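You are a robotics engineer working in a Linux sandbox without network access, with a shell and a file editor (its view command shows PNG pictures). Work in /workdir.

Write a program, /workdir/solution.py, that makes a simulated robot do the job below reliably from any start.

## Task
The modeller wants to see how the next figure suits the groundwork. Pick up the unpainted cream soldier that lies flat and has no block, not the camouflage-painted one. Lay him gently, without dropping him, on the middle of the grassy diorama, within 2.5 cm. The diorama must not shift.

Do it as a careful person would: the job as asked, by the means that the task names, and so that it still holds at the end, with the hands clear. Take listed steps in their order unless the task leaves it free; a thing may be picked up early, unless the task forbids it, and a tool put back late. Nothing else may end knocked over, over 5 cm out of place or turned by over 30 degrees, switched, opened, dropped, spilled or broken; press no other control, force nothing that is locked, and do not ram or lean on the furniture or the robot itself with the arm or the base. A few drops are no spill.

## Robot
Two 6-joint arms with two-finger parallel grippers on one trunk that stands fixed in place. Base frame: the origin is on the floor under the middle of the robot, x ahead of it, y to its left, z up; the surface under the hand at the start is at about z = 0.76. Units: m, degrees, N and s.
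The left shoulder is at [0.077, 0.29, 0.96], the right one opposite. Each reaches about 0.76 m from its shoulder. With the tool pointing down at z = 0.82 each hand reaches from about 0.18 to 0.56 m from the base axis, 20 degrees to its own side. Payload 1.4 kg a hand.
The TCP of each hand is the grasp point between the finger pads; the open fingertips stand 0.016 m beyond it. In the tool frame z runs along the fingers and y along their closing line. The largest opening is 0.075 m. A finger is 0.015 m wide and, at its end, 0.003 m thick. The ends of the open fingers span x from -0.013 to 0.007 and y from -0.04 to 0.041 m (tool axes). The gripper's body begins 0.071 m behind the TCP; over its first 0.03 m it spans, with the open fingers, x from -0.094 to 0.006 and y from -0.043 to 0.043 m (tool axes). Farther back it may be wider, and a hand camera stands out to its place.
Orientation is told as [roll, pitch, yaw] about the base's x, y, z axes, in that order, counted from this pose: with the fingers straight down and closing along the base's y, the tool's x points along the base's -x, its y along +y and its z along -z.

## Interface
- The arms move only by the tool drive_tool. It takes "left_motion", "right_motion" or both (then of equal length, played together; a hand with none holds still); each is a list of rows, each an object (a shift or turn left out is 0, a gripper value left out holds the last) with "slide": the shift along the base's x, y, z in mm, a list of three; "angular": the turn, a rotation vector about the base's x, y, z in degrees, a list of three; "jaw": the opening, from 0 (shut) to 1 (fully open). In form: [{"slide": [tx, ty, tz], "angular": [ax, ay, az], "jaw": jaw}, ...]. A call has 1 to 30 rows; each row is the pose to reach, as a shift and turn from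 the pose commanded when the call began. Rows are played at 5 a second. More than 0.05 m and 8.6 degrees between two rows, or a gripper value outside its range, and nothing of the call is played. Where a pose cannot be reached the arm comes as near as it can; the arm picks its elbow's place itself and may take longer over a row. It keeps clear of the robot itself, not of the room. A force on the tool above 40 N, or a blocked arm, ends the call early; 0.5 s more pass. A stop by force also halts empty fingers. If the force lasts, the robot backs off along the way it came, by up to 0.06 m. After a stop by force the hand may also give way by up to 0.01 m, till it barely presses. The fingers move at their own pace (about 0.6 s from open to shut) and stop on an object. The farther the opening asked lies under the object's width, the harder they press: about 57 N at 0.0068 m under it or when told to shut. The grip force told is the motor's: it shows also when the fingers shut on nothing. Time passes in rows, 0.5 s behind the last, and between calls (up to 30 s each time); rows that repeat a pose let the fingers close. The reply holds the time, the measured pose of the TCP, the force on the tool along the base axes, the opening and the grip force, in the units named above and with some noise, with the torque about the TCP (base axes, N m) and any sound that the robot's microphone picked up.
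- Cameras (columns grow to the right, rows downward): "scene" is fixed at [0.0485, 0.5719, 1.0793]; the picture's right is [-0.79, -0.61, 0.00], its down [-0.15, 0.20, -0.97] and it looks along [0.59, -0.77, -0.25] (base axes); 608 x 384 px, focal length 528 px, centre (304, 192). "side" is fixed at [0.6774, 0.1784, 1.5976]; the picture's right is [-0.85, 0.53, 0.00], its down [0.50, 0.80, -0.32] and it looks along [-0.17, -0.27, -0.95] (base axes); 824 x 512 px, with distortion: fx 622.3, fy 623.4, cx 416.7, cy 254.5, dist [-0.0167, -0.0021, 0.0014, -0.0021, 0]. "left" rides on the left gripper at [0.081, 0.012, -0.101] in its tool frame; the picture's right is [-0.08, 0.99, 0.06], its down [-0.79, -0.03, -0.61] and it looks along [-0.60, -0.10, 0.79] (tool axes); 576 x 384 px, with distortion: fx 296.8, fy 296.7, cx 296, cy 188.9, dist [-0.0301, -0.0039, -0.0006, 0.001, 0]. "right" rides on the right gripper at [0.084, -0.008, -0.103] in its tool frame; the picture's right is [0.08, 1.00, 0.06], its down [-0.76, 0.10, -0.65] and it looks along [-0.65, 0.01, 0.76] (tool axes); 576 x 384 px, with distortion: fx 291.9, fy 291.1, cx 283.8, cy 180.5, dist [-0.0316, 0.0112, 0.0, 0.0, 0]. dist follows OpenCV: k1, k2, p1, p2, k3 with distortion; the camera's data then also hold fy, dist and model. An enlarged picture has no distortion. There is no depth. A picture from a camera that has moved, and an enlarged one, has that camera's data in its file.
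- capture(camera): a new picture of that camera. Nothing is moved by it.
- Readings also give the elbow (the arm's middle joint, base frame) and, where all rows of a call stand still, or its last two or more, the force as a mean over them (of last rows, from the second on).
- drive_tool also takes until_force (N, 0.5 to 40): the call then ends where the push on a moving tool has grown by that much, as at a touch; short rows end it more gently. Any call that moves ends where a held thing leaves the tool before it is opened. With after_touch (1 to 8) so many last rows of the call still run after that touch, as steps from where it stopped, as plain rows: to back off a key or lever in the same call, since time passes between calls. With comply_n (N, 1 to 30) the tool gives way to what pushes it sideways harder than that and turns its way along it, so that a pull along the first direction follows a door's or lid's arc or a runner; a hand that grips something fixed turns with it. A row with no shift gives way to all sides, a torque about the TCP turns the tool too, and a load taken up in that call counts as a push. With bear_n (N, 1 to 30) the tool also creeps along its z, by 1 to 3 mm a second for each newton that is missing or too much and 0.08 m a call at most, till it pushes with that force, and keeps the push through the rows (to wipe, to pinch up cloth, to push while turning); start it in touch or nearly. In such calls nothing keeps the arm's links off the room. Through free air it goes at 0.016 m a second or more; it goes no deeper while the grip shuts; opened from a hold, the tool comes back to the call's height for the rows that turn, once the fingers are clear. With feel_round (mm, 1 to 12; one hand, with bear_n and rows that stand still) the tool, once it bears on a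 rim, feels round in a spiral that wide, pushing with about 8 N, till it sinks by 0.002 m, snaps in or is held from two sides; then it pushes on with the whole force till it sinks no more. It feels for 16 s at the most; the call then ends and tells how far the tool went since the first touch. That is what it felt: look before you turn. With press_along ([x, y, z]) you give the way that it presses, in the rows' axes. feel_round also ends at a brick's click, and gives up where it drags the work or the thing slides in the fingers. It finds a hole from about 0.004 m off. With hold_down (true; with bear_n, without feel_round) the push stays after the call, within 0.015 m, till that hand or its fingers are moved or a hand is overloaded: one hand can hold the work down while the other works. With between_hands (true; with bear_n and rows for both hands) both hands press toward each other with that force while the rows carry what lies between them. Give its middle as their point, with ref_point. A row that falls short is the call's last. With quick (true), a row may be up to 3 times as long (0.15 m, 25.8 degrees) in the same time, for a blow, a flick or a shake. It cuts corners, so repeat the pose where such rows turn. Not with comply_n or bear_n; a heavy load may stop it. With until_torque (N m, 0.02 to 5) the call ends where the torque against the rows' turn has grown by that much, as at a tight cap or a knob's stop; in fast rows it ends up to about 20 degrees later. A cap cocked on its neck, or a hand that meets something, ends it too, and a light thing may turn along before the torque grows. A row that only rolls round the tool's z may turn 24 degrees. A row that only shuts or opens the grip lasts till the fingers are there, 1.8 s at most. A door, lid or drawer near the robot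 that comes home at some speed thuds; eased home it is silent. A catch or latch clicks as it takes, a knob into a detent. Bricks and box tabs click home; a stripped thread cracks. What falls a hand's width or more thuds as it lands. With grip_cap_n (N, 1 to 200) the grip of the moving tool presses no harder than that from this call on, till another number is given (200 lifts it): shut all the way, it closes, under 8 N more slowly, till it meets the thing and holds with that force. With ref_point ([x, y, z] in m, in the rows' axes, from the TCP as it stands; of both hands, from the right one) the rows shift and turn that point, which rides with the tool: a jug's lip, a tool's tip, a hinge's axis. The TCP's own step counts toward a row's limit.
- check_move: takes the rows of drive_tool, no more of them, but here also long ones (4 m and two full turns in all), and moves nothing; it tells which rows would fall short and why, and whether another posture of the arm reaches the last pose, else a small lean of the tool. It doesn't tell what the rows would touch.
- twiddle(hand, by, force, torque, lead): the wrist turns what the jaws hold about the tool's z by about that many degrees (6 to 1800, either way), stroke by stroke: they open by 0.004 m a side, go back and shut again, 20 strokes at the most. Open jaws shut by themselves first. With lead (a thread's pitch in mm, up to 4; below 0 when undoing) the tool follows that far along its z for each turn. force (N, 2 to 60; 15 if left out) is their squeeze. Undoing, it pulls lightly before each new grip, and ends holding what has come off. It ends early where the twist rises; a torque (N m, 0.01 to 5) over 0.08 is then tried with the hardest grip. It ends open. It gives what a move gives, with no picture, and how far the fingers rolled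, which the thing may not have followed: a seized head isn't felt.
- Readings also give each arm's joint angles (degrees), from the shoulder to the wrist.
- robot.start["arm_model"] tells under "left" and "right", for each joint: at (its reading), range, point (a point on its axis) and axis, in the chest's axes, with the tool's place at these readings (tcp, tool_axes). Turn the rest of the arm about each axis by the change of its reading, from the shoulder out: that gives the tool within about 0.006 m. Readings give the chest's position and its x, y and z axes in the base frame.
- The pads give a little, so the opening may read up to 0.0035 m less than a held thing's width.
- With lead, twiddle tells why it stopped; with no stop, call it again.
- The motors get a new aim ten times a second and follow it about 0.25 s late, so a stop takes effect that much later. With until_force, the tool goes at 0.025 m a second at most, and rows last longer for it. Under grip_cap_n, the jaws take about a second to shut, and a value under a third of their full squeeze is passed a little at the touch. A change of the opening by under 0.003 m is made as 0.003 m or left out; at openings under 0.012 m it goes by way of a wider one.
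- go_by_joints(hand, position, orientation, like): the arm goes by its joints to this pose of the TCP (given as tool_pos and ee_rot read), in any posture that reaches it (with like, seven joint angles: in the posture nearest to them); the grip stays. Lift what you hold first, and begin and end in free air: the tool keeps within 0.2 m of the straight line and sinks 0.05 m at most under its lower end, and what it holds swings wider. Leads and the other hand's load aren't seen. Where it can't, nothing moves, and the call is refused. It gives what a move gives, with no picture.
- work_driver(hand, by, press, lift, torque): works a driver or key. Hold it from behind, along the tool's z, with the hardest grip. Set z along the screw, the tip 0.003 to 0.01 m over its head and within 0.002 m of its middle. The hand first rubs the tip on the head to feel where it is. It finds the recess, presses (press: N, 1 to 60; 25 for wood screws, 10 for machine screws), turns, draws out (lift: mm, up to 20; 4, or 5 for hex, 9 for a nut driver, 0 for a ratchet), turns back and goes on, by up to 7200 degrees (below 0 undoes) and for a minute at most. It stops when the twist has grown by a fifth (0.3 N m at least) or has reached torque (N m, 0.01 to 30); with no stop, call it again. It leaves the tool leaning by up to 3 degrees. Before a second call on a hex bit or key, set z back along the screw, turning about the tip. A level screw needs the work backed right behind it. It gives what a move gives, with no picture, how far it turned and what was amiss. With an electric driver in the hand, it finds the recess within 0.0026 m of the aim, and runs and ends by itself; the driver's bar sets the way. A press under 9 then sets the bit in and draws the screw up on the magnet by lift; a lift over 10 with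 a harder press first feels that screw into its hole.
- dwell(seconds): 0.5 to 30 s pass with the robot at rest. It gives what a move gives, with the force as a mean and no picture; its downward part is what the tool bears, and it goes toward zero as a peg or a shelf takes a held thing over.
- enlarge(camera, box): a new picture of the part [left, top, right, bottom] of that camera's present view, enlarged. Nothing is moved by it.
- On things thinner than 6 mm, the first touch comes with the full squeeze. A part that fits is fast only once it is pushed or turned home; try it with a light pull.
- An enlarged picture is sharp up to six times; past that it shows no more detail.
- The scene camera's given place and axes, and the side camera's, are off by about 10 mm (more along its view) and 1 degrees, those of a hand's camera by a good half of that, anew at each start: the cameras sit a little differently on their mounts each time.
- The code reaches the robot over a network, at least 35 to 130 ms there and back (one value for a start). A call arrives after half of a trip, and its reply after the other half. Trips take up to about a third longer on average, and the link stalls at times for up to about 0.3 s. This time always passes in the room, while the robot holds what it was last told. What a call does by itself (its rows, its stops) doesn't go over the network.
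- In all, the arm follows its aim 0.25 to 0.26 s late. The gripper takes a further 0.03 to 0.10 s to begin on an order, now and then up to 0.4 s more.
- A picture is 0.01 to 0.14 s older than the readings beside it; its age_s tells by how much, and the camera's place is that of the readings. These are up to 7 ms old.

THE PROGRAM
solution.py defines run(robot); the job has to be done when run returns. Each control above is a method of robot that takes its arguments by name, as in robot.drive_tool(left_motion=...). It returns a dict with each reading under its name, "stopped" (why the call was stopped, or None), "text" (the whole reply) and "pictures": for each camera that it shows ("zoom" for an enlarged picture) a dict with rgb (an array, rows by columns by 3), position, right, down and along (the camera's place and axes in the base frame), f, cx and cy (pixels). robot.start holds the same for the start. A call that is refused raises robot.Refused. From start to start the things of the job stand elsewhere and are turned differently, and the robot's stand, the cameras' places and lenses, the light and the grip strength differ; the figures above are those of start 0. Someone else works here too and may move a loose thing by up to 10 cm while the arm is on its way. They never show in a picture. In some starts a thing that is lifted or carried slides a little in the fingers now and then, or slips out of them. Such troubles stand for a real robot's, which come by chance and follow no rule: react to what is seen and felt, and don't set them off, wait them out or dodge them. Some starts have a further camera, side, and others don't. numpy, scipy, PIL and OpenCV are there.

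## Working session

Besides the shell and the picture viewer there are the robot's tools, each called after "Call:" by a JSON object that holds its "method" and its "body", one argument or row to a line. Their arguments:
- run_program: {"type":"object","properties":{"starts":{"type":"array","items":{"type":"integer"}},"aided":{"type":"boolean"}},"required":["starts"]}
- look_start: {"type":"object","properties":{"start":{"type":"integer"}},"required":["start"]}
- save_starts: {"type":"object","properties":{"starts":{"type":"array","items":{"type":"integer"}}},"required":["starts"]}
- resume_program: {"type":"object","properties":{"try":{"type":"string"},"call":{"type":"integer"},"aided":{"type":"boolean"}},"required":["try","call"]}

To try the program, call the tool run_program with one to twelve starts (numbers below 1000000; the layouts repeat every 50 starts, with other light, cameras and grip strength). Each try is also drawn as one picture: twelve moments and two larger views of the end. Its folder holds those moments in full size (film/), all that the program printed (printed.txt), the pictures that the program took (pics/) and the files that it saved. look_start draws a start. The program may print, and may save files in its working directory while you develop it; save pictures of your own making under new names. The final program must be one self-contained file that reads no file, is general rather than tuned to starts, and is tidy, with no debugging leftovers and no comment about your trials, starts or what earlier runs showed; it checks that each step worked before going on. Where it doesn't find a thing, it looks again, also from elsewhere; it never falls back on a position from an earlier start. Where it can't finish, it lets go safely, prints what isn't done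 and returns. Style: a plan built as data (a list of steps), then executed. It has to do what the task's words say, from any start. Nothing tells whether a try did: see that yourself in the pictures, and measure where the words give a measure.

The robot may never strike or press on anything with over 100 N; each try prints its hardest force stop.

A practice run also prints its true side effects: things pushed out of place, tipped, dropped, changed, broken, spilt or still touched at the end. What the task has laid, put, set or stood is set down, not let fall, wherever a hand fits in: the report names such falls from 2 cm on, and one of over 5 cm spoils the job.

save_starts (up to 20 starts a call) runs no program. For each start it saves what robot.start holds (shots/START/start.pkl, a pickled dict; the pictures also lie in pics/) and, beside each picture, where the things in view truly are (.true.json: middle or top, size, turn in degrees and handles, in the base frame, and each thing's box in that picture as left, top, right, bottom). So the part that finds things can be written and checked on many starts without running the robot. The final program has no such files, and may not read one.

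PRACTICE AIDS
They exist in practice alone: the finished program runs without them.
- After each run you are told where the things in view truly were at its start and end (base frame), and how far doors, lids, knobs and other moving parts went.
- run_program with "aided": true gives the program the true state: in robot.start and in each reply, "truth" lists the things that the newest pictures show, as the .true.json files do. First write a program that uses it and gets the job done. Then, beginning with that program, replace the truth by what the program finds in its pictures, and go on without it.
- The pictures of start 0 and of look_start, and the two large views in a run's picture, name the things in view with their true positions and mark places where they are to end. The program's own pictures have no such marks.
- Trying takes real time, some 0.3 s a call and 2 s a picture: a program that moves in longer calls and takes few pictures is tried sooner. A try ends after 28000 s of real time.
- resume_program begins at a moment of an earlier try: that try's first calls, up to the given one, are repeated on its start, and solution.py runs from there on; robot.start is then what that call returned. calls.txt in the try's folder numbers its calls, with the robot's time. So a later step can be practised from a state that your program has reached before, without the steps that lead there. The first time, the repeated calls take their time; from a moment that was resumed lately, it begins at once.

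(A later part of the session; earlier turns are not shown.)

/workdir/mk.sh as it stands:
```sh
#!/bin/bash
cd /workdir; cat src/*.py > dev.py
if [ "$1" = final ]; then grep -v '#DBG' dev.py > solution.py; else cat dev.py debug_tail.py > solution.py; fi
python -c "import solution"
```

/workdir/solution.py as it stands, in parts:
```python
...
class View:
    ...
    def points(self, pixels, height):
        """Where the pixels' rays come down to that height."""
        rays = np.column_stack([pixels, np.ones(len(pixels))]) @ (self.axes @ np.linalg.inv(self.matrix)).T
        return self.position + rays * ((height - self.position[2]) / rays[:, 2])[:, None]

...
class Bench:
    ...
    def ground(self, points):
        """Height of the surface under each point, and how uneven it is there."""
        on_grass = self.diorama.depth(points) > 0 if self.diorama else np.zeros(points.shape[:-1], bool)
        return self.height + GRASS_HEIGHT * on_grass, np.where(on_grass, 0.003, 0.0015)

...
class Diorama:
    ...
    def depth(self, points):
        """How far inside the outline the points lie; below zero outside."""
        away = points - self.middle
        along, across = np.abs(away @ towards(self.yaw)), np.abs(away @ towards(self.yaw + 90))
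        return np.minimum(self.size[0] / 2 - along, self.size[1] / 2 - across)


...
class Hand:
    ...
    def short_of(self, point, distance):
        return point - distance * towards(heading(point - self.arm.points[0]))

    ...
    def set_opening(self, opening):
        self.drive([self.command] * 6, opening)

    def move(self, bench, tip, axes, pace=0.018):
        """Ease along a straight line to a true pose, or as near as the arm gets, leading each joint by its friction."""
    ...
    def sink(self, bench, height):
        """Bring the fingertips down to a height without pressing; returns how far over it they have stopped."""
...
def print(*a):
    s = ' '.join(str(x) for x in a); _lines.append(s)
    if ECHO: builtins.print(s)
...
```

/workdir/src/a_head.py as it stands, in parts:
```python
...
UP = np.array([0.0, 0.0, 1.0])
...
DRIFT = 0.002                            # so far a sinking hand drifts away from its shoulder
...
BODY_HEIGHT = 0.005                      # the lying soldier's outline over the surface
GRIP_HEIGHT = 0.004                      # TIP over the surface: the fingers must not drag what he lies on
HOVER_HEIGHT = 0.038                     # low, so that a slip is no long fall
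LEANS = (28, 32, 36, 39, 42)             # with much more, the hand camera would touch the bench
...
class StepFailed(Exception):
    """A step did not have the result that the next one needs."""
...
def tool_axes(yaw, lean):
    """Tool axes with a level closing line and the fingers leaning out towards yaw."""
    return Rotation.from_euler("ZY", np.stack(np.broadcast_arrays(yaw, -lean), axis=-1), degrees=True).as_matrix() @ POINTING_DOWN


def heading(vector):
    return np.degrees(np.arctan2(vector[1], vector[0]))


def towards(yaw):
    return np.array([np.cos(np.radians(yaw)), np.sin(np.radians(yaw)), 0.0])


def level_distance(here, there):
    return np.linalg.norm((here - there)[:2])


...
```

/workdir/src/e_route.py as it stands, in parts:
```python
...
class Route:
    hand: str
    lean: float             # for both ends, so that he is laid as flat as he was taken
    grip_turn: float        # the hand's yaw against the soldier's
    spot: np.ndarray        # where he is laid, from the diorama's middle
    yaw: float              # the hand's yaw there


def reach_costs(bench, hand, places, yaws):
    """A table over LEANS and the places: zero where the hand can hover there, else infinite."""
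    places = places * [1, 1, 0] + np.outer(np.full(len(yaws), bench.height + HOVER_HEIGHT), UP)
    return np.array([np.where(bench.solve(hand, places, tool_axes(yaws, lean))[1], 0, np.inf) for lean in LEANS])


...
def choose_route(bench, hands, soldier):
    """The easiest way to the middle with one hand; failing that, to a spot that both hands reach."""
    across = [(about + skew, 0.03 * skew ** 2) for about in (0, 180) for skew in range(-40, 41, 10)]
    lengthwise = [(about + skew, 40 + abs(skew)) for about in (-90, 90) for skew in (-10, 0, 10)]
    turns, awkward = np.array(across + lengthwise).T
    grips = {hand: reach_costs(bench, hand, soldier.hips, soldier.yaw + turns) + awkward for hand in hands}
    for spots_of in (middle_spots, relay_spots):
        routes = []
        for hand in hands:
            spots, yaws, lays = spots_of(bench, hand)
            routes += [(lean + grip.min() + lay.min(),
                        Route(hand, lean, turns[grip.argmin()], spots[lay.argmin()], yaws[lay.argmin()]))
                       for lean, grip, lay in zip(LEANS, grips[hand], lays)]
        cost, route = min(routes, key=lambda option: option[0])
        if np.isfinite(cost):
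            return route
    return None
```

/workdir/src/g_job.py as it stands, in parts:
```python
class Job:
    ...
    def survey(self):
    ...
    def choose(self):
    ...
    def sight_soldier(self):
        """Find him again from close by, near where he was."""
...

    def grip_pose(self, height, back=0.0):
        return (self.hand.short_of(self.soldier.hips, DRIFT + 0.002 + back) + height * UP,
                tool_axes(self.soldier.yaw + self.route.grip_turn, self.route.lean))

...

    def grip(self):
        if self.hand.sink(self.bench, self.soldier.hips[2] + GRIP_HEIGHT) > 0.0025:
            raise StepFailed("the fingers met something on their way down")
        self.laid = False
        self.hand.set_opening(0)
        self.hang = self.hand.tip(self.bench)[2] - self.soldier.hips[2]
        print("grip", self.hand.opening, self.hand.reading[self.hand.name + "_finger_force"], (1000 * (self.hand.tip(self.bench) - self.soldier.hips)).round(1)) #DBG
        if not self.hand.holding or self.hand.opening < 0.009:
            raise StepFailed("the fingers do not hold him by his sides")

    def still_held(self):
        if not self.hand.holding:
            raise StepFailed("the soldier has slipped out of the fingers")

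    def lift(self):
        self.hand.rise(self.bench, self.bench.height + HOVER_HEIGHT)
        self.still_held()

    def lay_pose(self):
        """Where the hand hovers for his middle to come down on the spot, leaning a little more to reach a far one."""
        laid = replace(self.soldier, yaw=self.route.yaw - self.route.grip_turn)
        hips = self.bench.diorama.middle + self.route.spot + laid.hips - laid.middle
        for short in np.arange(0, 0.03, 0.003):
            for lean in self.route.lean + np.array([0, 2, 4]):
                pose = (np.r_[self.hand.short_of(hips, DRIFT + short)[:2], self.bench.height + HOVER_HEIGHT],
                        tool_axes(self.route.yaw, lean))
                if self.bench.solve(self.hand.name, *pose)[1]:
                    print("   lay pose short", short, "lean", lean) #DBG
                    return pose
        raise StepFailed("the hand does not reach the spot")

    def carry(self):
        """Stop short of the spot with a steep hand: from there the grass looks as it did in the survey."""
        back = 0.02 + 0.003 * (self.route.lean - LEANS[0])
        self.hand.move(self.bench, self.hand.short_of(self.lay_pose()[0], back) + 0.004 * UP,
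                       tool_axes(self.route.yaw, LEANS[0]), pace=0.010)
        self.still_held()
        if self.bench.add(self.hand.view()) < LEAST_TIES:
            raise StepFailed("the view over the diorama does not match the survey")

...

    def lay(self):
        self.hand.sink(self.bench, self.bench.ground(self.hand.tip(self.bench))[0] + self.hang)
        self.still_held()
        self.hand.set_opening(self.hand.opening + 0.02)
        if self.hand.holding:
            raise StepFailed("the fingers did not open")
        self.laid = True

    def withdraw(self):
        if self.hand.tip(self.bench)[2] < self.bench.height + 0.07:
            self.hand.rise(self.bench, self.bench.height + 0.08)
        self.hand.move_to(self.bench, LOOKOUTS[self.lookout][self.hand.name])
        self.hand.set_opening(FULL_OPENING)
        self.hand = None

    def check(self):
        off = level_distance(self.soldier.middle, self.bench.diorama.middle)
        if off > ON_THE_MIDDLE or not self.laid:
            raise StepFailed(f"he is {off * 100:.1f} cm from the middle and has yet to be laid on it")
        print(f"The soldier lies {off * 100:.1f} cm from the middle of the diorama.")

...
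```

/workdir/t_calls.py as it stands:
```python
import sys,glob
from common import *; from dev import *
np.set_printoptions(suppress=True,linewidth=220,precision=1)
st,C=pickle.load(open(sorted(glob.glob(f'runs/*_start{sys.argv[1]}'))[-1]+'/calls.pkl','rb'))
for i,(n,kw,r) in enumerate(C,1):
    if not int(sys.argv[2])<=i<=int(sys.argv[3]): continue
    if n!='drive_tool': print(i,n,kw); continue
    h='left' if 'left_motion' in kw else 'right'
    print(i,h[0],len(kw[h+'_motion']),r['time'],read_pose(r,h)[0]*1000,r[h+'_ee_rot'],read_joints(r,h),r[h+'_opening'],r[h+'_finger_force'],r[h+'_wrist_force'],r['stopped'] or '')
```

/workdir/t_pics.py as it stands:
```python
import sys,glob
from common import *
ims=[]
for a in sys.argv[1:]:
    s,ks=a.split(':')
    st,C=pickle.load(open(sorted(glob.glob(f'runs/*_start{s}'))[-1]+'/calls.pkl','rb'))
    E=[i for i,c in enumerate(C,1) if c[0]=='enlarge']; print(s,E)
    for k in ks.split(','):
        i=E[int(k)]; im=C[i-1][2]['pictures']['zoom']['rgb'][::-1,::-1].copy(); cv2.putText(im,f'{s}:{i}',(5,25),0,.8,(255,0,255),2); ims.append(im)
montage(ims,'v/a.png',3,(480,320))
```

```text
truly, at the end (base frame, m): unpainted figurine middle [0.554, 0.045, 0.791], turned -60.0 degrees; grassy diorama middle [0.556, 0.047, 0.781], turned 170.0 degrees; sand decal sheet middle [0.543, -0.221, 0.773], its own corners [[0.479, -0.163, 0.773], [0.473, -0.27, 0.773], [0.61, -0.277, 0.773], [0.615, -0.186, 0.773]], 100% lying open; blue paper towel middle [0.569, -0.086, 0.773], its own corners [[0.46, 0.197, 0.773], [0.429, -0.354, 0.773], [0.66, -0.367, 0.773], [0.72, 0.182, 0.773]], 100% lying open; green decal sheet middle [0.57, -0.235, 0.774], its own corners [[0.499, -0.167, 0.775], [0.492, -0.293, 0.775], [0.641, -0.301, 0.774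], [0.648, -0.176, 0.774]], 100% lying open; camouflaged figurine middle [0.643, -0.154, 0.804], turned -133.0 degrees; red round paint brush middle [0.544, 0.266, 0.772], turned -3.0 degrees; decal water dish middle [0.393, -0.429, 0.783], turned -73.0 degrees; black flat pigment brush middle [0.547, 0.316, 0.773], turned -4.0 degrees; blue mop dusting brush middle [0.545, 0.291, 0.774], turned -3.0 degrees; tank crew box lid middle [0.717, -0.197, 0.889], turned to -0.0 degrees (shut 0.0, open 170.0); yellow liner brush middle [0.548, 0.341, 0.772], turned -3.0 degrees; green craft mat middle [0.648, -0.064, 0.771], turned -93.0 degrees; tank crew box middle [0.719, -0.198, 0.831], turned -108.0 degrees; rust jar lid middle [0.715, -0.109, 0.809], turned -91.0 degrees
truly, parts that move: tank crew box lid turns from 0 (shut) to 170 (open) degrees: -0 at the start, -0 to -0 on the way, -0 at the end; water warmer switch turns from -7 (shut) to 7 (open) degrees: -7 at the start, -7 to -7 on the way, -7 at the end; right turret hatch turns from 0 (shut) to 110 (open) degrees: -0 at the start, -0 to -0 on the way, -0 at the end; tank turret turns from 0 (shut) to 90 (open) degrees: -0 at the start, -0 to -0 on the way, -0 at the end; left turret hatch turns from 0 (shut) to 110 (open) degrees: -0 at the start, -0 to -0 on the way, -0 at the end
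The soldier lies 0.4 cm from the middle of the diorama. cpu 34

start 323: the program ran to its end; ended at 132 s after 62 calls; force stops 0; side effects: none; picture: runs/011_start323/film.png
truly, at the start (base frame, m): unpainted figurine middle [0.578, -0.111, 0.774], turned -84.0 degrees; grassy diorama middle [0.549, 0.093, 0.776], turned -112.0 degrees; red round paint brush middle [0.516, 0.279, 0.768], turned 4.0 degrees; sand decal sheet middle [0.573, -0.205, 0.769], its own corners [[0.503, -0.155, 0.769], [0.51, -0.261, 0.769], [0.646, -0.253, 0.769], [0.641, -0.161, 0.769]], 100% lying open; blue mop dusting brush middle [0.515, 0.304, 0.77], turned 4.0 degrees; black flat pigment brush middle [0.513, 0.329, 0.769], turned 3.0 degrees; blue paper towel middle [0.583, -0.067, 0.769], its own corners [[0.441, 0.2, 0.769], [0.476, -0.35, 0.769], [0.707, -0.336, 0.769], [0.701, 0.217, 0.769]], 100% lying open; yellow liner brush middle [0.512, 0.354, 0.767], turned 4.0 degrees; green decal sheet middle [0.601, -0.215, 0.769], its own corners [[0.523, -0.156, 0.77], [0.531, -0.282, 0.77], [0.68, -0.273, 0.77], [0.672, -0.147, 0.77]], 100% lying open; camouflaged figurine middle [0.664, -0.127, 0.8], turned -126.0 degrees; decal water dish middle [0.484, -0.43, 0.779], turned -93.0 degrees; green craft mat middle [0.659, -0.036, 0.767], turned -86.0 degrees; tank turret middle [0.579, 0.45, 0.822], turned to -0.0 degrees (shut 0.0, open 90.0); tank crew box lid middle [0.743, -0.16, 0.884], turned to -0.0 degrees (shut 0.0, open 170.0); model tank middle [0.579, 0.45, 0.787], turned -16.0 degrees; rinsing jar middle [0.693, 0.33, 0.8], turned -86.0 degrees
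truly, at the end (base frame, m): unpainted figurine middle [0.549, 0.093, 0.789], turned -60.0 degrees; grassy diorama middle [0.549, 0.094, 0.776], turned -112.0 degrees; sand decal sheet middle [0.573, -0.205, 0.769], its own corners [[0.503, -0.155, 0.769], [0.51, -0.261, 0.769], [0.646, -0.253, 0.769], [0.641, -0.161, 0.769]], 100% lying open; blue paper towel middle [0.583, -0.067, 0.769], its own corners [[0.441, 0.201, 0.769], [0.476, -0.35, 0.769], [0.707, -0.336, 0.769], [0.701, 0.217, 0.769]], 100% lying open; green decal sheet middle [0.601, -0.215, 0.769], its own corners [[0.523, -0.156, 0.77], [0.531, -0.282, 0.77], [0.68, -0.273, 0.77], [0.672, -0.147, 0.77]], 100% lying open; red round paint brush middle [0.516, 0.279, 0.768], turned 4.0 degrees; black flat pigment brush middle [0.513, 0.329, 0.769], turned 3.0 degrees; blue mop dusting brush middle [0.515, 0.304, 0.77], turned 4.0 degrees; camouflaged figurine middle [0.664, -0.127, 0.8], turned -126.0 degrees; yellow liner brush middle [0.512, 0.354, 0.767], turned 4.0 degrees; tank crew box lid middle [0.743, -0.16, 0.884], turned to -0.0 degrees (shut 0.0, open 170.0); decal water dish middle [0.484, -0.43, 0.779], turned -93.0 degrees; green craft mat middle [0.659, -0.036, 0.767], turned -86.0 degrees
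truly, parts that move: tank turret turns from 0 (shut) to 90 (open) degrees: -0 at the start, -0 to -0 on the way, -0 at the end; tank crew box lid turns from 0 (shut) to 170 (open) degrees: -0 at the start, -0 to -0 on the way, -0 at the end; tank barrel turns from 0 (shut) to 20 (open) degrees: -0 at the start, -0 to -0 on the way, -0 at the end; water warmer switch turns from -7 (shut) to 7 (open) degrees: -7 at the start, -7 to -7 on the way, -7 at the end; right turret hatch turns from 0 (shut) to 110 (open) degrees: -0 at the start, -0 to -0 on the way, -0 at the end; left turret hatch turns from 0 (shut) to 110 (open) degrees: -0 at the start, -0 to -0 on the way, -0 at the end
The soldier lies 0.1 cm from the middle of the diorama. cpu 33
```

```bash
cd /workdir && python rep.py 011 | cut -c1-330; grep -v "TRUTH\|^ \[\|moved\|lay pose" runs/011_start263/out.txt | cut -c1-190 | sed -n 8,62p | grep -v "^--\|ties\|Route"
```

```text
011_start250 ['r42/0', 'r42/0', 'l28/0', 'l32/0'] like ['0.87', '0.85', '0.88', '0.83'] grip [('0.0109', '[-1.7 -0.7  3.4]'), ('0.013', '[0.8 1.8 2.4]')] overs 2 t(-0.4,0.7) t(0.2,0.1) t(-0.5,-0.2) release [-2. -1. -6.] release [-1. -1. -4.] off [-3. -2.] moved {'grassy diorama': [-1.0, 2.0, 0.0]}
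011_start263 ['l42/-20', 'l42/-20', 'l42/-30', 'l42/-30', 'l42/-30', 'l42/-30', 'l42/-30'] like ['0.0', '0.42', '0.0', '0.68', '0.84', '0.80'] grip [('0.0125', '[-3.2  0.5  1.6]')] overs 1 t(-0.5,-0.1) t(0.,0.9) release [2. 0. 0.] off [ 4. -2.] moved {}
011_start301 ['l39/-10', 'l42/-10'] like ['0.83', '0.82'] grip [('0.0154', '[-3.   0.3  1.9]')] overs 1 t(-0.5,0.6) t(0.6,1.6) release [-1.  1. -1.] off [-2.  1.] moved {'grassy diorama': [-2.0, 1.0, 0.0]}
011_start303 ['l32/-10', 'l32/0'] like ['0.83', '0.84'] grip [('0.0154', '[-3.1  1.5  3. ]')] overs 1 t(-1.,1.6) t(0.,1.) release [1. 0. 0.] off [ 7. -1.] moved {}
011_start305 ['r42/0', 'r42/0'] like ['0.86', '0.85', '0.85'] grip [('0.0145', '[-2.  -1.1  3.2]')] overs 1 t(0.2,-0.) t(0.3,0.5) release [0. 0. 0.] off [ 0. -1.] moved {}
011_start307 ['r39/0', 'r39/0'] like ['0.83', '0.85'] grip [('0.0133', '[0.5 0.4 3.3]')] overs 1 t(-0.4,0.3) t(-0.3,1.3) release [ 0.  1. -1.] off [2. 0.] moved {'grassy diorama': [1.0, 0.0, 0.0]}
011_start309 ['r39/0', 'r42/0'] like ['0.86', '0.85'] grip [('0.0141', '[-1.9 -1.5  3.1]')] overs 1 t(-0.1,0.) t(0.5,0.7) release [0. 0. 0.] off [ 0. -1.] moved {}
011_start311 ['r36/0', 'r36/0'] like ['0.81', '0.83', '0.83'] grip [('0.0127', '[-1.6 -2.   3.1]')] overs 1 t(-0.4,0.6) t(0.3,1.4) release [ 3. -2. -3.] off [ 0. -3.] moved {'grassy diorama': [1.0, 1.0, 0.0]}
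011_start315 ['r39/0', 'r42/0'] like ['0.86', '0.86'] grip [('0.0143', '[-1.7 -1.1  2.6]')] overs 1 t(-0.5,0.5) t(0.5,0.) release [0. 1. 1.] off [ 2. -1.] moved {}
011_start317 ['r42/0', 'r42/0'] like ['0.86', '0.85'] grip [('0.0109', '[-2.6 -1.5  3.5]')] overs 1 t(-0.2,0.5) t(-0.3,0.2) release [ -6.   7. -10.] off [-9. 11.] moved {'grassy diorama': [1.0, 1.0, 0.0]}
011_start321 ['r36/0', 'r36/0'] like ['0.84', '0.85'] grip [('0.0126', '[3.5 0.8 4. ]')] overs 1 t(-0.1,0.9) t(-0.2,1.7) release [ 0. -1.  0.] off [-2. -2.] moved {}
011_start323 ['r36/0', 'r39/0'] like ['0.85', '0.84'] grip [('0.0106', '[1.3 0.7 5.4]')] overs 1 t(-0.4,1.1) t(0.5,1.4) release [1. 0. 0.] off [ 0. -1.] moved {'grassy diorama': [0.0, 1.0, 0.0]}
diorama left Diorama(middle=array([0.6073, 0.1234, 0.7765]), yaw=96.0976211742376, size=array([0.2465, 0.1737])) [ 0.9   0.78 -0.77]
guess right Soldier(hips=array([ 0.5898, -0.0875,  0.7635]), yaw=0.5281108741864243, face=1, size=0.9625042755637544, likeness=0.814333581305219) 0.841959516418723
sight Soldier(hips=array([ 0.5905, -0.0864,  0.7627]), yaw=-3.598634408699768, face=1, size=1.0363376723497484, likeness=0.0) tip [ 0.5629 -0.0622  0.8673]
Could not yet bring the fingers over him: the soldier is no longer where he was.
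diorama left Diorama(middle=array([0.6119, 0.1273, 0.7769]), yaw=96.15127098081776, size=array([0.2471, 0.1755])) [ 0.98  0.77 -0.77]
guess right Soldier(hips=array([ 0.5936, -0.0845,  0.7639]), yaw=0.6515900924526484, face=1, size=0.9688055390191077, likeness=0.8152620849016607) 0.8428162983284866
sight Soldier(hips=array([ 0.5771, -0.1248,  0.7618]), yaw=-185.12911140058455, face=1, size=0.9639378210450281, likeness=0.426863054831213) tip [ 0.5659 -0.0596  0.8672]
Could not yet bring the fingers over him: the soldier is no longer where he was.
diorama left Diorama(middle=array([0.6087, 0.1234, 0.7759]), yaw=96.35990008712488, size=array([0.2467, 0.1741])) [ 0.97  0.78 -0.78]
guess right Soldier(hips=array([ 0.5912, -0.0891,  0.7629]), yaw=0.5916256747755398, face=1, size=0.9933311103765252, likeness=0.8115352425999881) 0.8409789210204299
sight Soldier(hips=array([ 0.5883, -0.0872,  0.7642]), yaw=-1.7671693935977402, face=1, size=1.083875373974276, likeness=0.0) tip [ 0.5643 -0.066   0.8645]
Could not yet bring the fingers over him: the soldier is no longer where he was.
diorama left Diorama(middle=array([0.6122, 0.1269, 0.7775]), yaw=96.15969870862264, size=array([0.2468, 0.176 ])) [ 0.99  0.77 -0.77]
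```

```bash
cd /workdir && python t_pics.py 263:8,13,-8,-7 317:9,10,11 250:9,10,11 323:10 309:10; for s in 317 250; do grep -A28 "^grip " runs/011_start$s/out.txt | head -34 | grep -v "lay pose\|^ \[" | cut -c1-130; echo; done
```

```text
263 [3, 5, 8, 10, 13, 14, 15, 16, 19, 24, 25, 26, 27, 30, 35, 36, 37, 38, 41, 46, 47, 48, 49, 52, 58, 59, 60, 61, 64, 67, 85, 87, 105, 106, 107, 108]
317 [3, 5, 8, 10, 13, 14, 15, 16, 19, 22, 37, 39, 59, 60, 61, 62]
250 [3, 5, 8, 10, 13, 14, 15, 16, 19, 22, 40, 42, 55, 56, 57, 58, 61, 64, 80, 82, 100, 101, 102, 103]
323 [3, 5, 8, 10, 13, 14, 15, 16, 19, 22, 40, 42, 59, 60, 61, 62]
309 [3, 5, 8, 10, 13, 14, 15, 16, 19, 22, 38, 40, 56, 57, 58, 59]
grip 0.0109 15.6 [-2.6 -1.5  3.5]
-- lift him
   TRUTH 35 unpainted figurine [0.567, -0.1, 0.804] -91.0 91 by [-0.001  0.     0.031]
   moved right 5 [ 0.  -0.9 -2.8] [ 25.6  41.9  92.2   4.  104.9  17.2]
-- carry him over the diorama
   TRUTH 36 unpainted figurine [0.52, 0.051, 0.813] -53.0 105 by [-0.047  0.151  0.009]
   moved right 24 [0.4 1.2 2.4] [38.5 59.  52.1 38.5 89.9  0.5]
   ties right [35, 55, 34, 36, 64] surprise [-0.2  0.4 -0.4] [ 1.8 -7.4 -1.8]
-- bring him over the middle
   TRUTH 38 unpainted figurine [0.568, 0.097, 0.81] -55.0 91 by [ 0.048  0.046 -0.003]
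   moved right 14 [2.  0.2 3. ] [39.2 63.2 51.  20.8 90.6  0.2]
   ties right [23, 29, 20, 10, 35, 79] surprise [-0.4  0.4  0. ] [-0.  -4.1 -2.8]
over [1.8 0.6 0.7] 0.0109
-- lay him down
   TRUTH 40 unpainted figurine [0.569, 0.098, 0.807] -55.0 90 by [ 0.001  0.001 -0.003]
   TRUTH 41 unpainted figurine [0.569, 0.099, 0.802] -55.0 90 by [ 0.     0.001 -0.005]
   TRUTH 42 unpainted figurine [0.569, 0.099, 0.8] -55.0 90 by [ 0.     0.    -0.002]
   TRUTH 43 unpainted figurine [0.568, 0.098, 0.794] -55.0 90 by [-0.001 -0.001 -0.006]
   TRUTH 44 unpainted figurine [0.568, 0.098, 0.793] -55.0 90 by [ 0.     0.    -0.001]
   TRUTH 45 unpainted figurine [0.569, 0.099, 0.793] -55.0 90 by [0.001 0.001 0.   ]
   TRUTH 46 unpainted figurine [0.568, 0.098, 0.79] -55.0 90 by [-0.001 -0.001 -0.003]
sink gap, lag [[22.2 19.9 15.  12.   6.2  5.2  5.2]
   TRUTH 47 unpainted figurine [0.568, 0.098, 0.788] -55.0 90 by [ 0.     0.    -0.002]
   TRUTH 48 unpainted figurine [0.569, 0.099, 0.789] -55.0 90 by [0.001 0.001 0.001]

grip 0.0109 19.5 [-1.7 -0.7  3.4]
-- lift him
   TRUTH 38 unpainted figurine [0.655, -0.079, 0.795] -99.0 90 by [-0.002 -0.001  0.027]
   moved right 5 [-1.  -0.9 -5.8] [ 24.3  64.6  51.3  22.2 106.7  14.6]
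-- carry him over the diorama
   TRUTH 39 unpainted figurine [0.543, 0.046, 0.816] -60.0 104 by [-0.112  0.125  0.021]
   moved right 21 [1.  0.2 0. ] [36.7 66.6 36.9 46.4 90.3 -3.7]
   ties right [20, 50, 25, 33, 50, 14] surprise [-0.1  0.2 -0.7] [-0.4 -5.2  0.7]
-- bring him over the middle
   TRUTH 41 unpainted figurine [0.605, 0.101, 0.802] -61.0 86 by [ 0.062  0.055 -0.014]
   moved right 18 [1.3 0.9 1.8] [37.3 72.8 36.1 22.6 89.7 -4.4]
   ties right [10, 11, 28] surprise [-0.3  0.6  0. ] [-0.6 -3.7 -2.3]
over [ 1.   0.8 -0.8] 0.0107
-- lay him down
   TRUTH 43 unpainted figurine [0.606, 0.101, 0.802] -61.0 86 by [0.001 0.    0.   ]
   TRUTH 44 unpainted figurine [0.605, 0.102, 0.798] -61.0 86 by [-0.001  0.001 -0.004]
   TRUTH 45 unpainted figurine [0.605, 0.102, 0.79] -61.0 86 by [ 0.     0.    -0.008]
   TRUTH 46 unpainted figurine [0.606, 0.102, 0.791] -61.0 86 by [0.001 0.    0.001]
   TRUTH 47 unpainted figurine [0.606, 0.103, 0.79] -61.0 86 by [ 0.     0.001 -0.001]
   TRUTH 48 unpainted figurine [0.604, 0.102, 0.784] -66.0 87 by [-0.002 -0.001 -0.006]
   TRUTH 49 unpainted figurine [0.605, 0.105, 0.782] -62.0 88 by [ 0.001  0.003 -0.002]
Could not yet lay him down: stopped in row 1 (right hand): the held thing left the tool; the commanded pose is now the measured on
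-- let go
   moved right 8 [ 1.9 -1.2 -4.2] [37.1 69.5 34.5 27.  89.4 -4.5]
   moved right 22 [0.5 0.4 1.3] [31.  12.4 72.3 80.2 97.6 25.9]
--
grip 0.013 15.2 [0.8 1.8 2.4]
-- lift him
   TRUTH 78 unpainted figurine [0.606, 0.105, 0.809] -69.0 98 by [ 0.001 -0.001  0.023]
   moved left 5 [ 1.2 -0.6  1.4] [ 23.2  66.1  41.   50.3 114.3  48.4]
```

View /workdir/v/a.png

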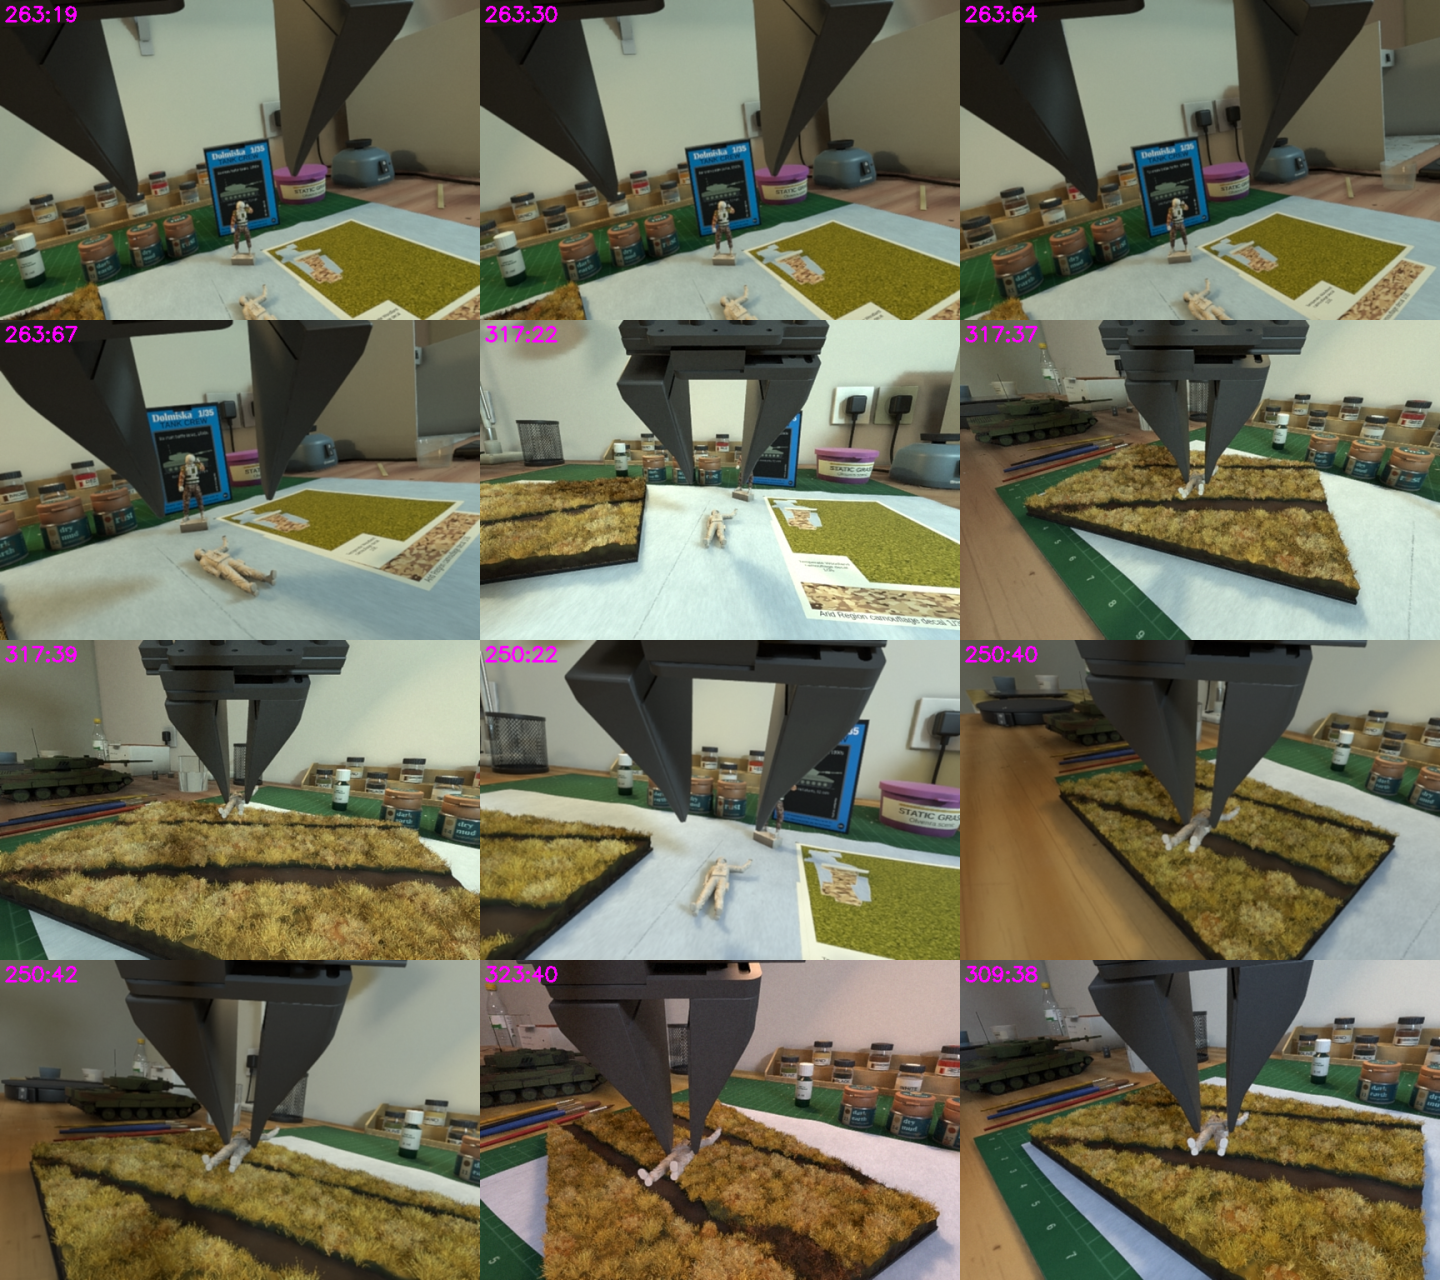

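```bash
cd /workdir && grep -A22 "^sink gap, lag \[\[22.2" runs/011_start317/out.txt | cut -c1-130; python t_calls.py 317 46 55 | cut -c1-170; python t_calls.py 250 45 50 | cut -c1-170; grep -B3 "farther" runs/011_start263/out.txt | cut -c1-200
```

```text
sink gap, lag [[22.2 19.9 15.  12.   6.2  5.2  5.2]
 [ 6.   8.8  8.9 10.9  8.8  9.3 10.6]]
   TRUTH 47 unpainted figurine [0.568, 0.098, 0.788] -55.0 90 by [ 0.     0.    -0.002]
   TRUTH 48 unpainted figurine [0.569, 0.099, 0.789] -55.0 90 by [0.001 0.001 0.001]
   TRUTH 48 grassy diorama [0.566, 0.097, 0.775] 110.0 0 by [0.001 0.001 0.   ]
   TRUTH 49 unpainted figurine [0.562, 0.1, 0.794] -112.0 88 by [-0.007  0.001  0.005]
   TRUTH 50 unpainted figurine [0.563, 0.101, 0.794] -113.0 88 by [0.001 0.001 0.   ]
   TRUTH 51 unpainted figurine [0.564, 0.102, 0.795] -112.0 87 by [0.001 0.001 0.001]
touch gap, lag [[ 2.1  0.8  1.5 -2.1 -1.5 -1.  -0.3]
 [ 0.   0.7  1.4  0.9  0.7  0.9  0.2]]
   TRUTH 53 unpainted figurine [0.558, 0.109, 0.785] 130.0 89 by [-0.006  0.007 -0.01 ]
-- take the hand away
   TRUTH 54 unpainted figurine [0.557, 0.108, 0.784] 131.0 89 by [-0.001 -0.001 -0.001]
   moved right 9 [-0.6 -1.  -4.4] [39.3 61.2 46.6 27.  90.7 -0.1]
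   moved right 21 [0.6 0.3 1.2] [31.5 12.3 72.  79.8 97.7 30.1]
-- survey the result
   moved left 18 [ 1.  -0.3 -1.7] [21.4 -0.7 81.4 84.6 96.2 22.3]
   moved right 5 [-0.5 -0.4  0.7] [31.5 12.3 72.1 80.  97.8 30. ]
   ties left [] surprise [0. 0. 0.] [0. 0. 0.]
   ties right [213] surprise [-2.5  0.4 -0.6] [ 2.9 -9.2 -6.1]
survey ties 213
-- find the diorama again
   ties left [283, 64] surprise [ 0.7  0.7 -0.4] [-0.8 -0.1 -3.8]
46 r 1 95.3 [565.5 111.3 797.7] [-0.4, -45.0, 39.0] [39.3 64.8 52.6 17.5 90.6  0.2] 0.0109 15.3 [-2.2, -1.8, 0.7] 
47 r 1 96.2 [565.1 111.3 796.4] [-0.4, -45.1, 39.0] [39.3 64.9 52.8 17.3 90.6  0.2] 0.0109 15.5 [-7.3, -6.4, 1.0] 
48 r 1 97.0 [565.9 111.9 797.1] [-0.4, -45.4, 39.0] [39.3 64.8 52.9 16.9 90.6  0.2] 0.0109 14.6 [1.5, 0.4, 1.9] 
49 r 1 98.5 [562.5 109.5 793.2] [-0.4, -44.2, 39.0] [39.4 65.  52.8 17.9 90.7  0.3] 0.006 17.0 [-12.1, -9.7, 1.8] 
50 r 1 99.3 [563.1 110.5 793.9] [-0.5, -44.5, 39.0] [39.4 65.  52.9 17.6 90.7  0.3] 0.006 16.4 [-7.3, -6.4, 1.6] 
51 r 1 100.2 [565.  111.5 794.6] [-0.4, -45.1, 39.0] [39.4 65.  53.  16.9 90.7  0.3] 0.006 16.5 [2.1, 0.8, 2.3] 
52 r 1 101.0 [564.8 111.6 795.3] [-0.4, -45.0, 39.0] [39.4 65.  52.8 17.2 90.7  0.3] 0.006 16.2 [-0.5, -1.4, 0.8] 
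53 r 6 103.0 [565.8 112.2 795.3] [-0.4, -45.4, 39.0] [39.4 65.  53.1 16.5 90.7  0.3] 0.026 0.1 [2.2, 2.5, 1.5] 
54 r 10 105.6 [564.9 110.4 854.1] [-0.7, -45.1, 39.4] [39.3 61.2 46.6 27.  90.7 -0.1] 0.026 0.1 [0.4, -0.1, -1.8] 
55 r 22 110.7 [ 354.3 -120.5 1042.4] [1.6, -17.5, 0.0] [31.5 12.3 72.  79.8 97.7 30.1] 0.026 0.1 [0.4, 0.5, -1.1] 
45 r 1 94.3 [605.4 112.5 797.7] [-4.6, -48.3, 43.9] [37.3 73.7 37.1 20.8 89.7 -4.4] 0.0107 18.9 [-4.7, -3.7, 1.6] 
46 r 1 95.1 [606.2 113.4 798.1] [-4.7, -48.6, 44.0] [37.4 73.7 37.1 20.4 89.7 -4.4] 0.0107 18.7 [-2.6, -1.6, 1.8] 
47 r 1 95.9 [606.6 113.7 797.2] [-4.7, -48.8, 44.0] [37.3 73.8 37.3 19.9 89.7 -4.4] 0.0107 18.4 [0.1, -0.2, 2.0] 
48 r 1 96.7 [605.8 113.2 792.1] [-4.7, -48.6, 44.0] [37.4 74.  37.8 19.4 89.8 -4.4] 0.0092 0.0 [-13.7, -11.1, 3.8] 
49 r 1 97.3 [607.2 114.7 793.2] [-4.7, -49.1, 44.1] [37.4 74.  37.9 18.8 89.7 -4.4] 0.0 0.0 [1.8, 1.2, 1.9] stopped in row 1 (right hand): the held thing left the tool; t
50 r 9 99.7 [604.4 109.7 846.7] [-4.5, -48.8, 43.9] [37.1 69.5 34.5 27.  89.4 -4.5] 0.0 0.1 [3.7, 2.4, -2.1] 
   ties left [57, 80, 23, 85] surprise [ 0.2 -0.1  0.6] [4.7 7.8 4.5]
sight Soldier(hips=array([ 0.5976, -0.0828,  0.7627]), yaw=190.9174899690356, face=1, size=0.9128377861132114, likeness=0.6851262580514806) tip [ 0.5679 -0.0583  0.8646]
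Route(hand='left', lean=42, grip_turn=-30.0, spot=array([0., 0., 0.]), yaw=-17.561068777537958)
Could not yet bring the fingers over him: row 12 steps farther than a row can; nothing moved.
```

```bash
cd /workdir && ls runs/011_start317 runs/011_start317/film; python t_pics.py 317:-1 250:15,-1 301:-1 311:-1 323:-1 >/dev/null
```

```text
runs/011_start317:
calls.pkl
calls.txt
film
film.png
out.txt
pics
printed.txt
solution.py

runs/011_start317/film:
00_0s.png
01_21s.png
02_26s.png
03_43s.png
04_54s.png
05_65s.png
06_71s.png
07_85s.png
08_96s.png
09_111s.png
10_117s.png
11_132s.png
```

View /workdir/v/a.png

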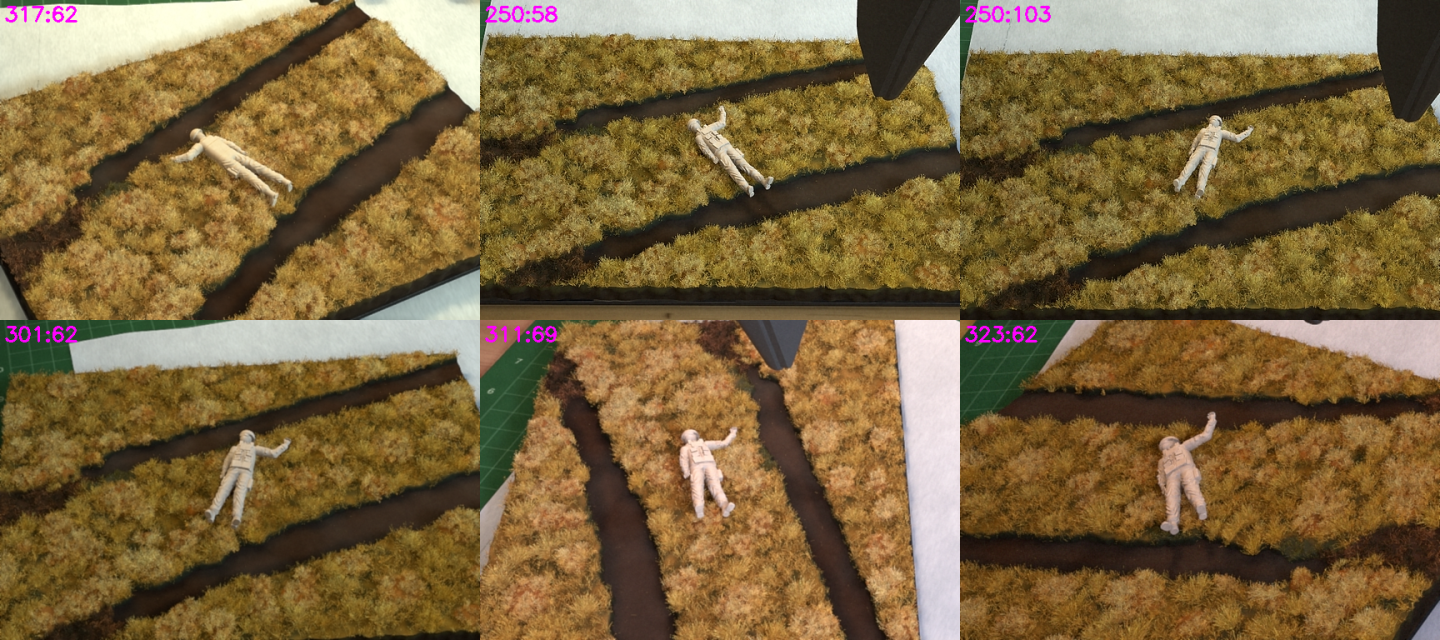

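```bash
cd /workdir && python - <<'E'
import re
def sub(p,*pairs):
    s=open(p).read()
    for a,b in pairs:
        assert s.count(a)==1,(p,a,s.count(a)); s=s.replace(a,b)
    open(p,'w').write(s)
open('ed.py','w').write('''def sub(p,*pairs):
    s=open(p).read()
    for a,b in pairs:
        assert s.count(a)==1,(p,a,s.count(a)); s=s.replace(a,b)
    open(p,'w').write(s)
def span(p,a,b,new):
    s=open(p).read(); i=s.index(a); j=s.index(b,i); open(p,'w').write(s[:i]+new+s[j:])
''')
from ed import *
sub('src/a_head.py',("GRIP_HEIGHT = 0.004                      #","GRIP_HEIGHT = 0.0033                     #"),
 ("HOVER_HEIGHT = 0.038 ","TUFT_HEIGHT = 0.0015                     # he touches the grass this far over its mean top\nHOVER_HEIGHT = 0.038 "))
sub('src/e_route.py',("    grip_turn: float        # the hand's yaw against the soldier's\n","    grip_yaw: float\n"),
 ("    yaw: float              # the hand's yaw there","    lay_yaw: float"),
 ("""    turns, awkward = np.array(across + lengthwise).T
    grips = {hand: reach_costs(bench, hand, soldier.hips, soldier.yaw + turns) + awkward for hand in hands}""",
  """    turns, awkward = np.array(across + lengthwise).T
    grip_yaws = soldier.yaw + turns
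    grips = {hand: reach_costs(bench, hand, soldier.hips, grip_yaws) + awkward for hand in hands}"""),
 ("turns[grip.argmin()]","grip_yaws[grip.argmin()]"))
p='src/g_job.py'
span(p,"    def grip_pose(","    def grip(self)",'''    def stop_short(self, place, yaw, height):
        """Halt before a place with a steep hand: from there the bench looks much as it did in the survey."""
        tip = np.r_[self.hand.short_of(place, 0.055)[:2], self.bench.height + height]
        self.hand.move(self.bench, tip, tool_axes(yaw, LEANS[0]), pace=0.010)

    def grip_pose(self):
        return (self.hand.short_of(self.soldier.hips, DRIFT + 0.001) + HOVER_HEIGHT * UP,
                tool_axes(self.route.grip_yaw, self.route.lean))

    def approach(self):
        self.stop_short(self.soldier.hips, self.route.grip_yaw, 2 * HOVER_HEIGHT)
        self.sight_soldier()
        self.route = choose_route(self.bench, [self.hand.name], self.soldier) or self.route
        print(self.route) #DBG
        room = abs(self.bench.diorama.depth(self.soldier.hips))
        skew = towards(self.route.grip_yaw) @ towards(self.soldier.yaw + 90)
        self.hand.set_opening(np.clip(room + 0.002, 0.025, 0.036) + 0.05 * skew ** 2)
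        for tolerance in (0.002, 0.0025, 0.003, 0.005):
            self.hand.move(self.bench, *self.grip_pose(), pace=0.008)
            self.sight_soldier()
            tip, axes = self.grip_pose()
            miss = tip - self.hand.tip(self.bench)
            if abs(miss @ axes[:, 1]) < tolerance and level_distance(miss, 0) < 2.5 * tolerance:
                return
        raise StepFailed("the fingers do not come over the soldier")

''')
span(p,"    def carry(self)","        self.still_held()",'''    def carry(self):
        self.stop_short(self.lay_pose()[0], self.route.lay_yaw, HOVER_HEIGHT + 0.004)
''')
span(p,"    def lay(self)","    def withdraw",'''    def lay(self):
        rest = self.bench.ground(self.hand.tip(self.bench))[0] + self.hang + TUFT_HEIGHT
        try:
            self.hand.sink(self.bench, rest)
            self.still_held()
        except StepFailed:
            if self.hand.tip(self.bench)[2] > rest + 0.005:      # any lower, and he is lying already
                raise
        self.hand.set_opening(self.hand.opening + 0.02)
        if self.hand.holding:
            raise StepFailed("the fingers did not open")
        self.laid = True

''')
sub(p,("yaw=self.route.yaw - self.route.grip_turn","yaw=self.soldier.yaw + self.route.lay_yaw - self.route.grip_yaw"),("tool_axes(self.route.yaw, lean)","tool_axes(self.route.lay_yaw, lean)"))
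sub('rep.py',("grip_turn","grip_yaw"))
E
cat > scatter_tail.py <<'E'

_plan = build_plan
def build_plan(job):
    """Practice only: first lay him on other spots near where he was, to test finding and gripping him there."""
    plan = _plan(job); lay_pose = job.lay_pose; check = job.check; choose = job.choose; S = {'n': 0}
    rng = np.random.default_rng(int(abs(job.hands['left'].command[0][0]) * 1e6))
    def my_choose():
        S.setdefault('home', job.soldier.hips.copy())
        S['to'] = S['home'] + rng.uniform(.05, .1) * towards(rng.uniform(150, 295)); S['turn'] = rng.uniform(-25, 25)
        choose()
    def my_lay_pose():
        if S['n'] >= 4: return lay_pose()
        return np.r_[S['to'][:2], job.bench.height + HOVER_HEIGHT], tool_axes(job.route.lay_yaw, job.route.lean)
    carry = job.carry
    def my_carry():
        if S['n'] < 4: job.route.lay_yaw = heading(S['to'] - job.hand.arm.points[0]) + S['turn']
        carry()
    def my_check():
        S['n'] += 1; check()
    job.lay_pose = my_lay_pose
    for s in plan:
        s.action = {'choose': my_choose, 'check': my_check, 'carry': my_carry}.get(s.action.__name__, s.action)
    return plan
PATIENCE = 7
E
./mk.sh; cat scatter_tail.py >> solution.py
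```

```text
(no output)
```

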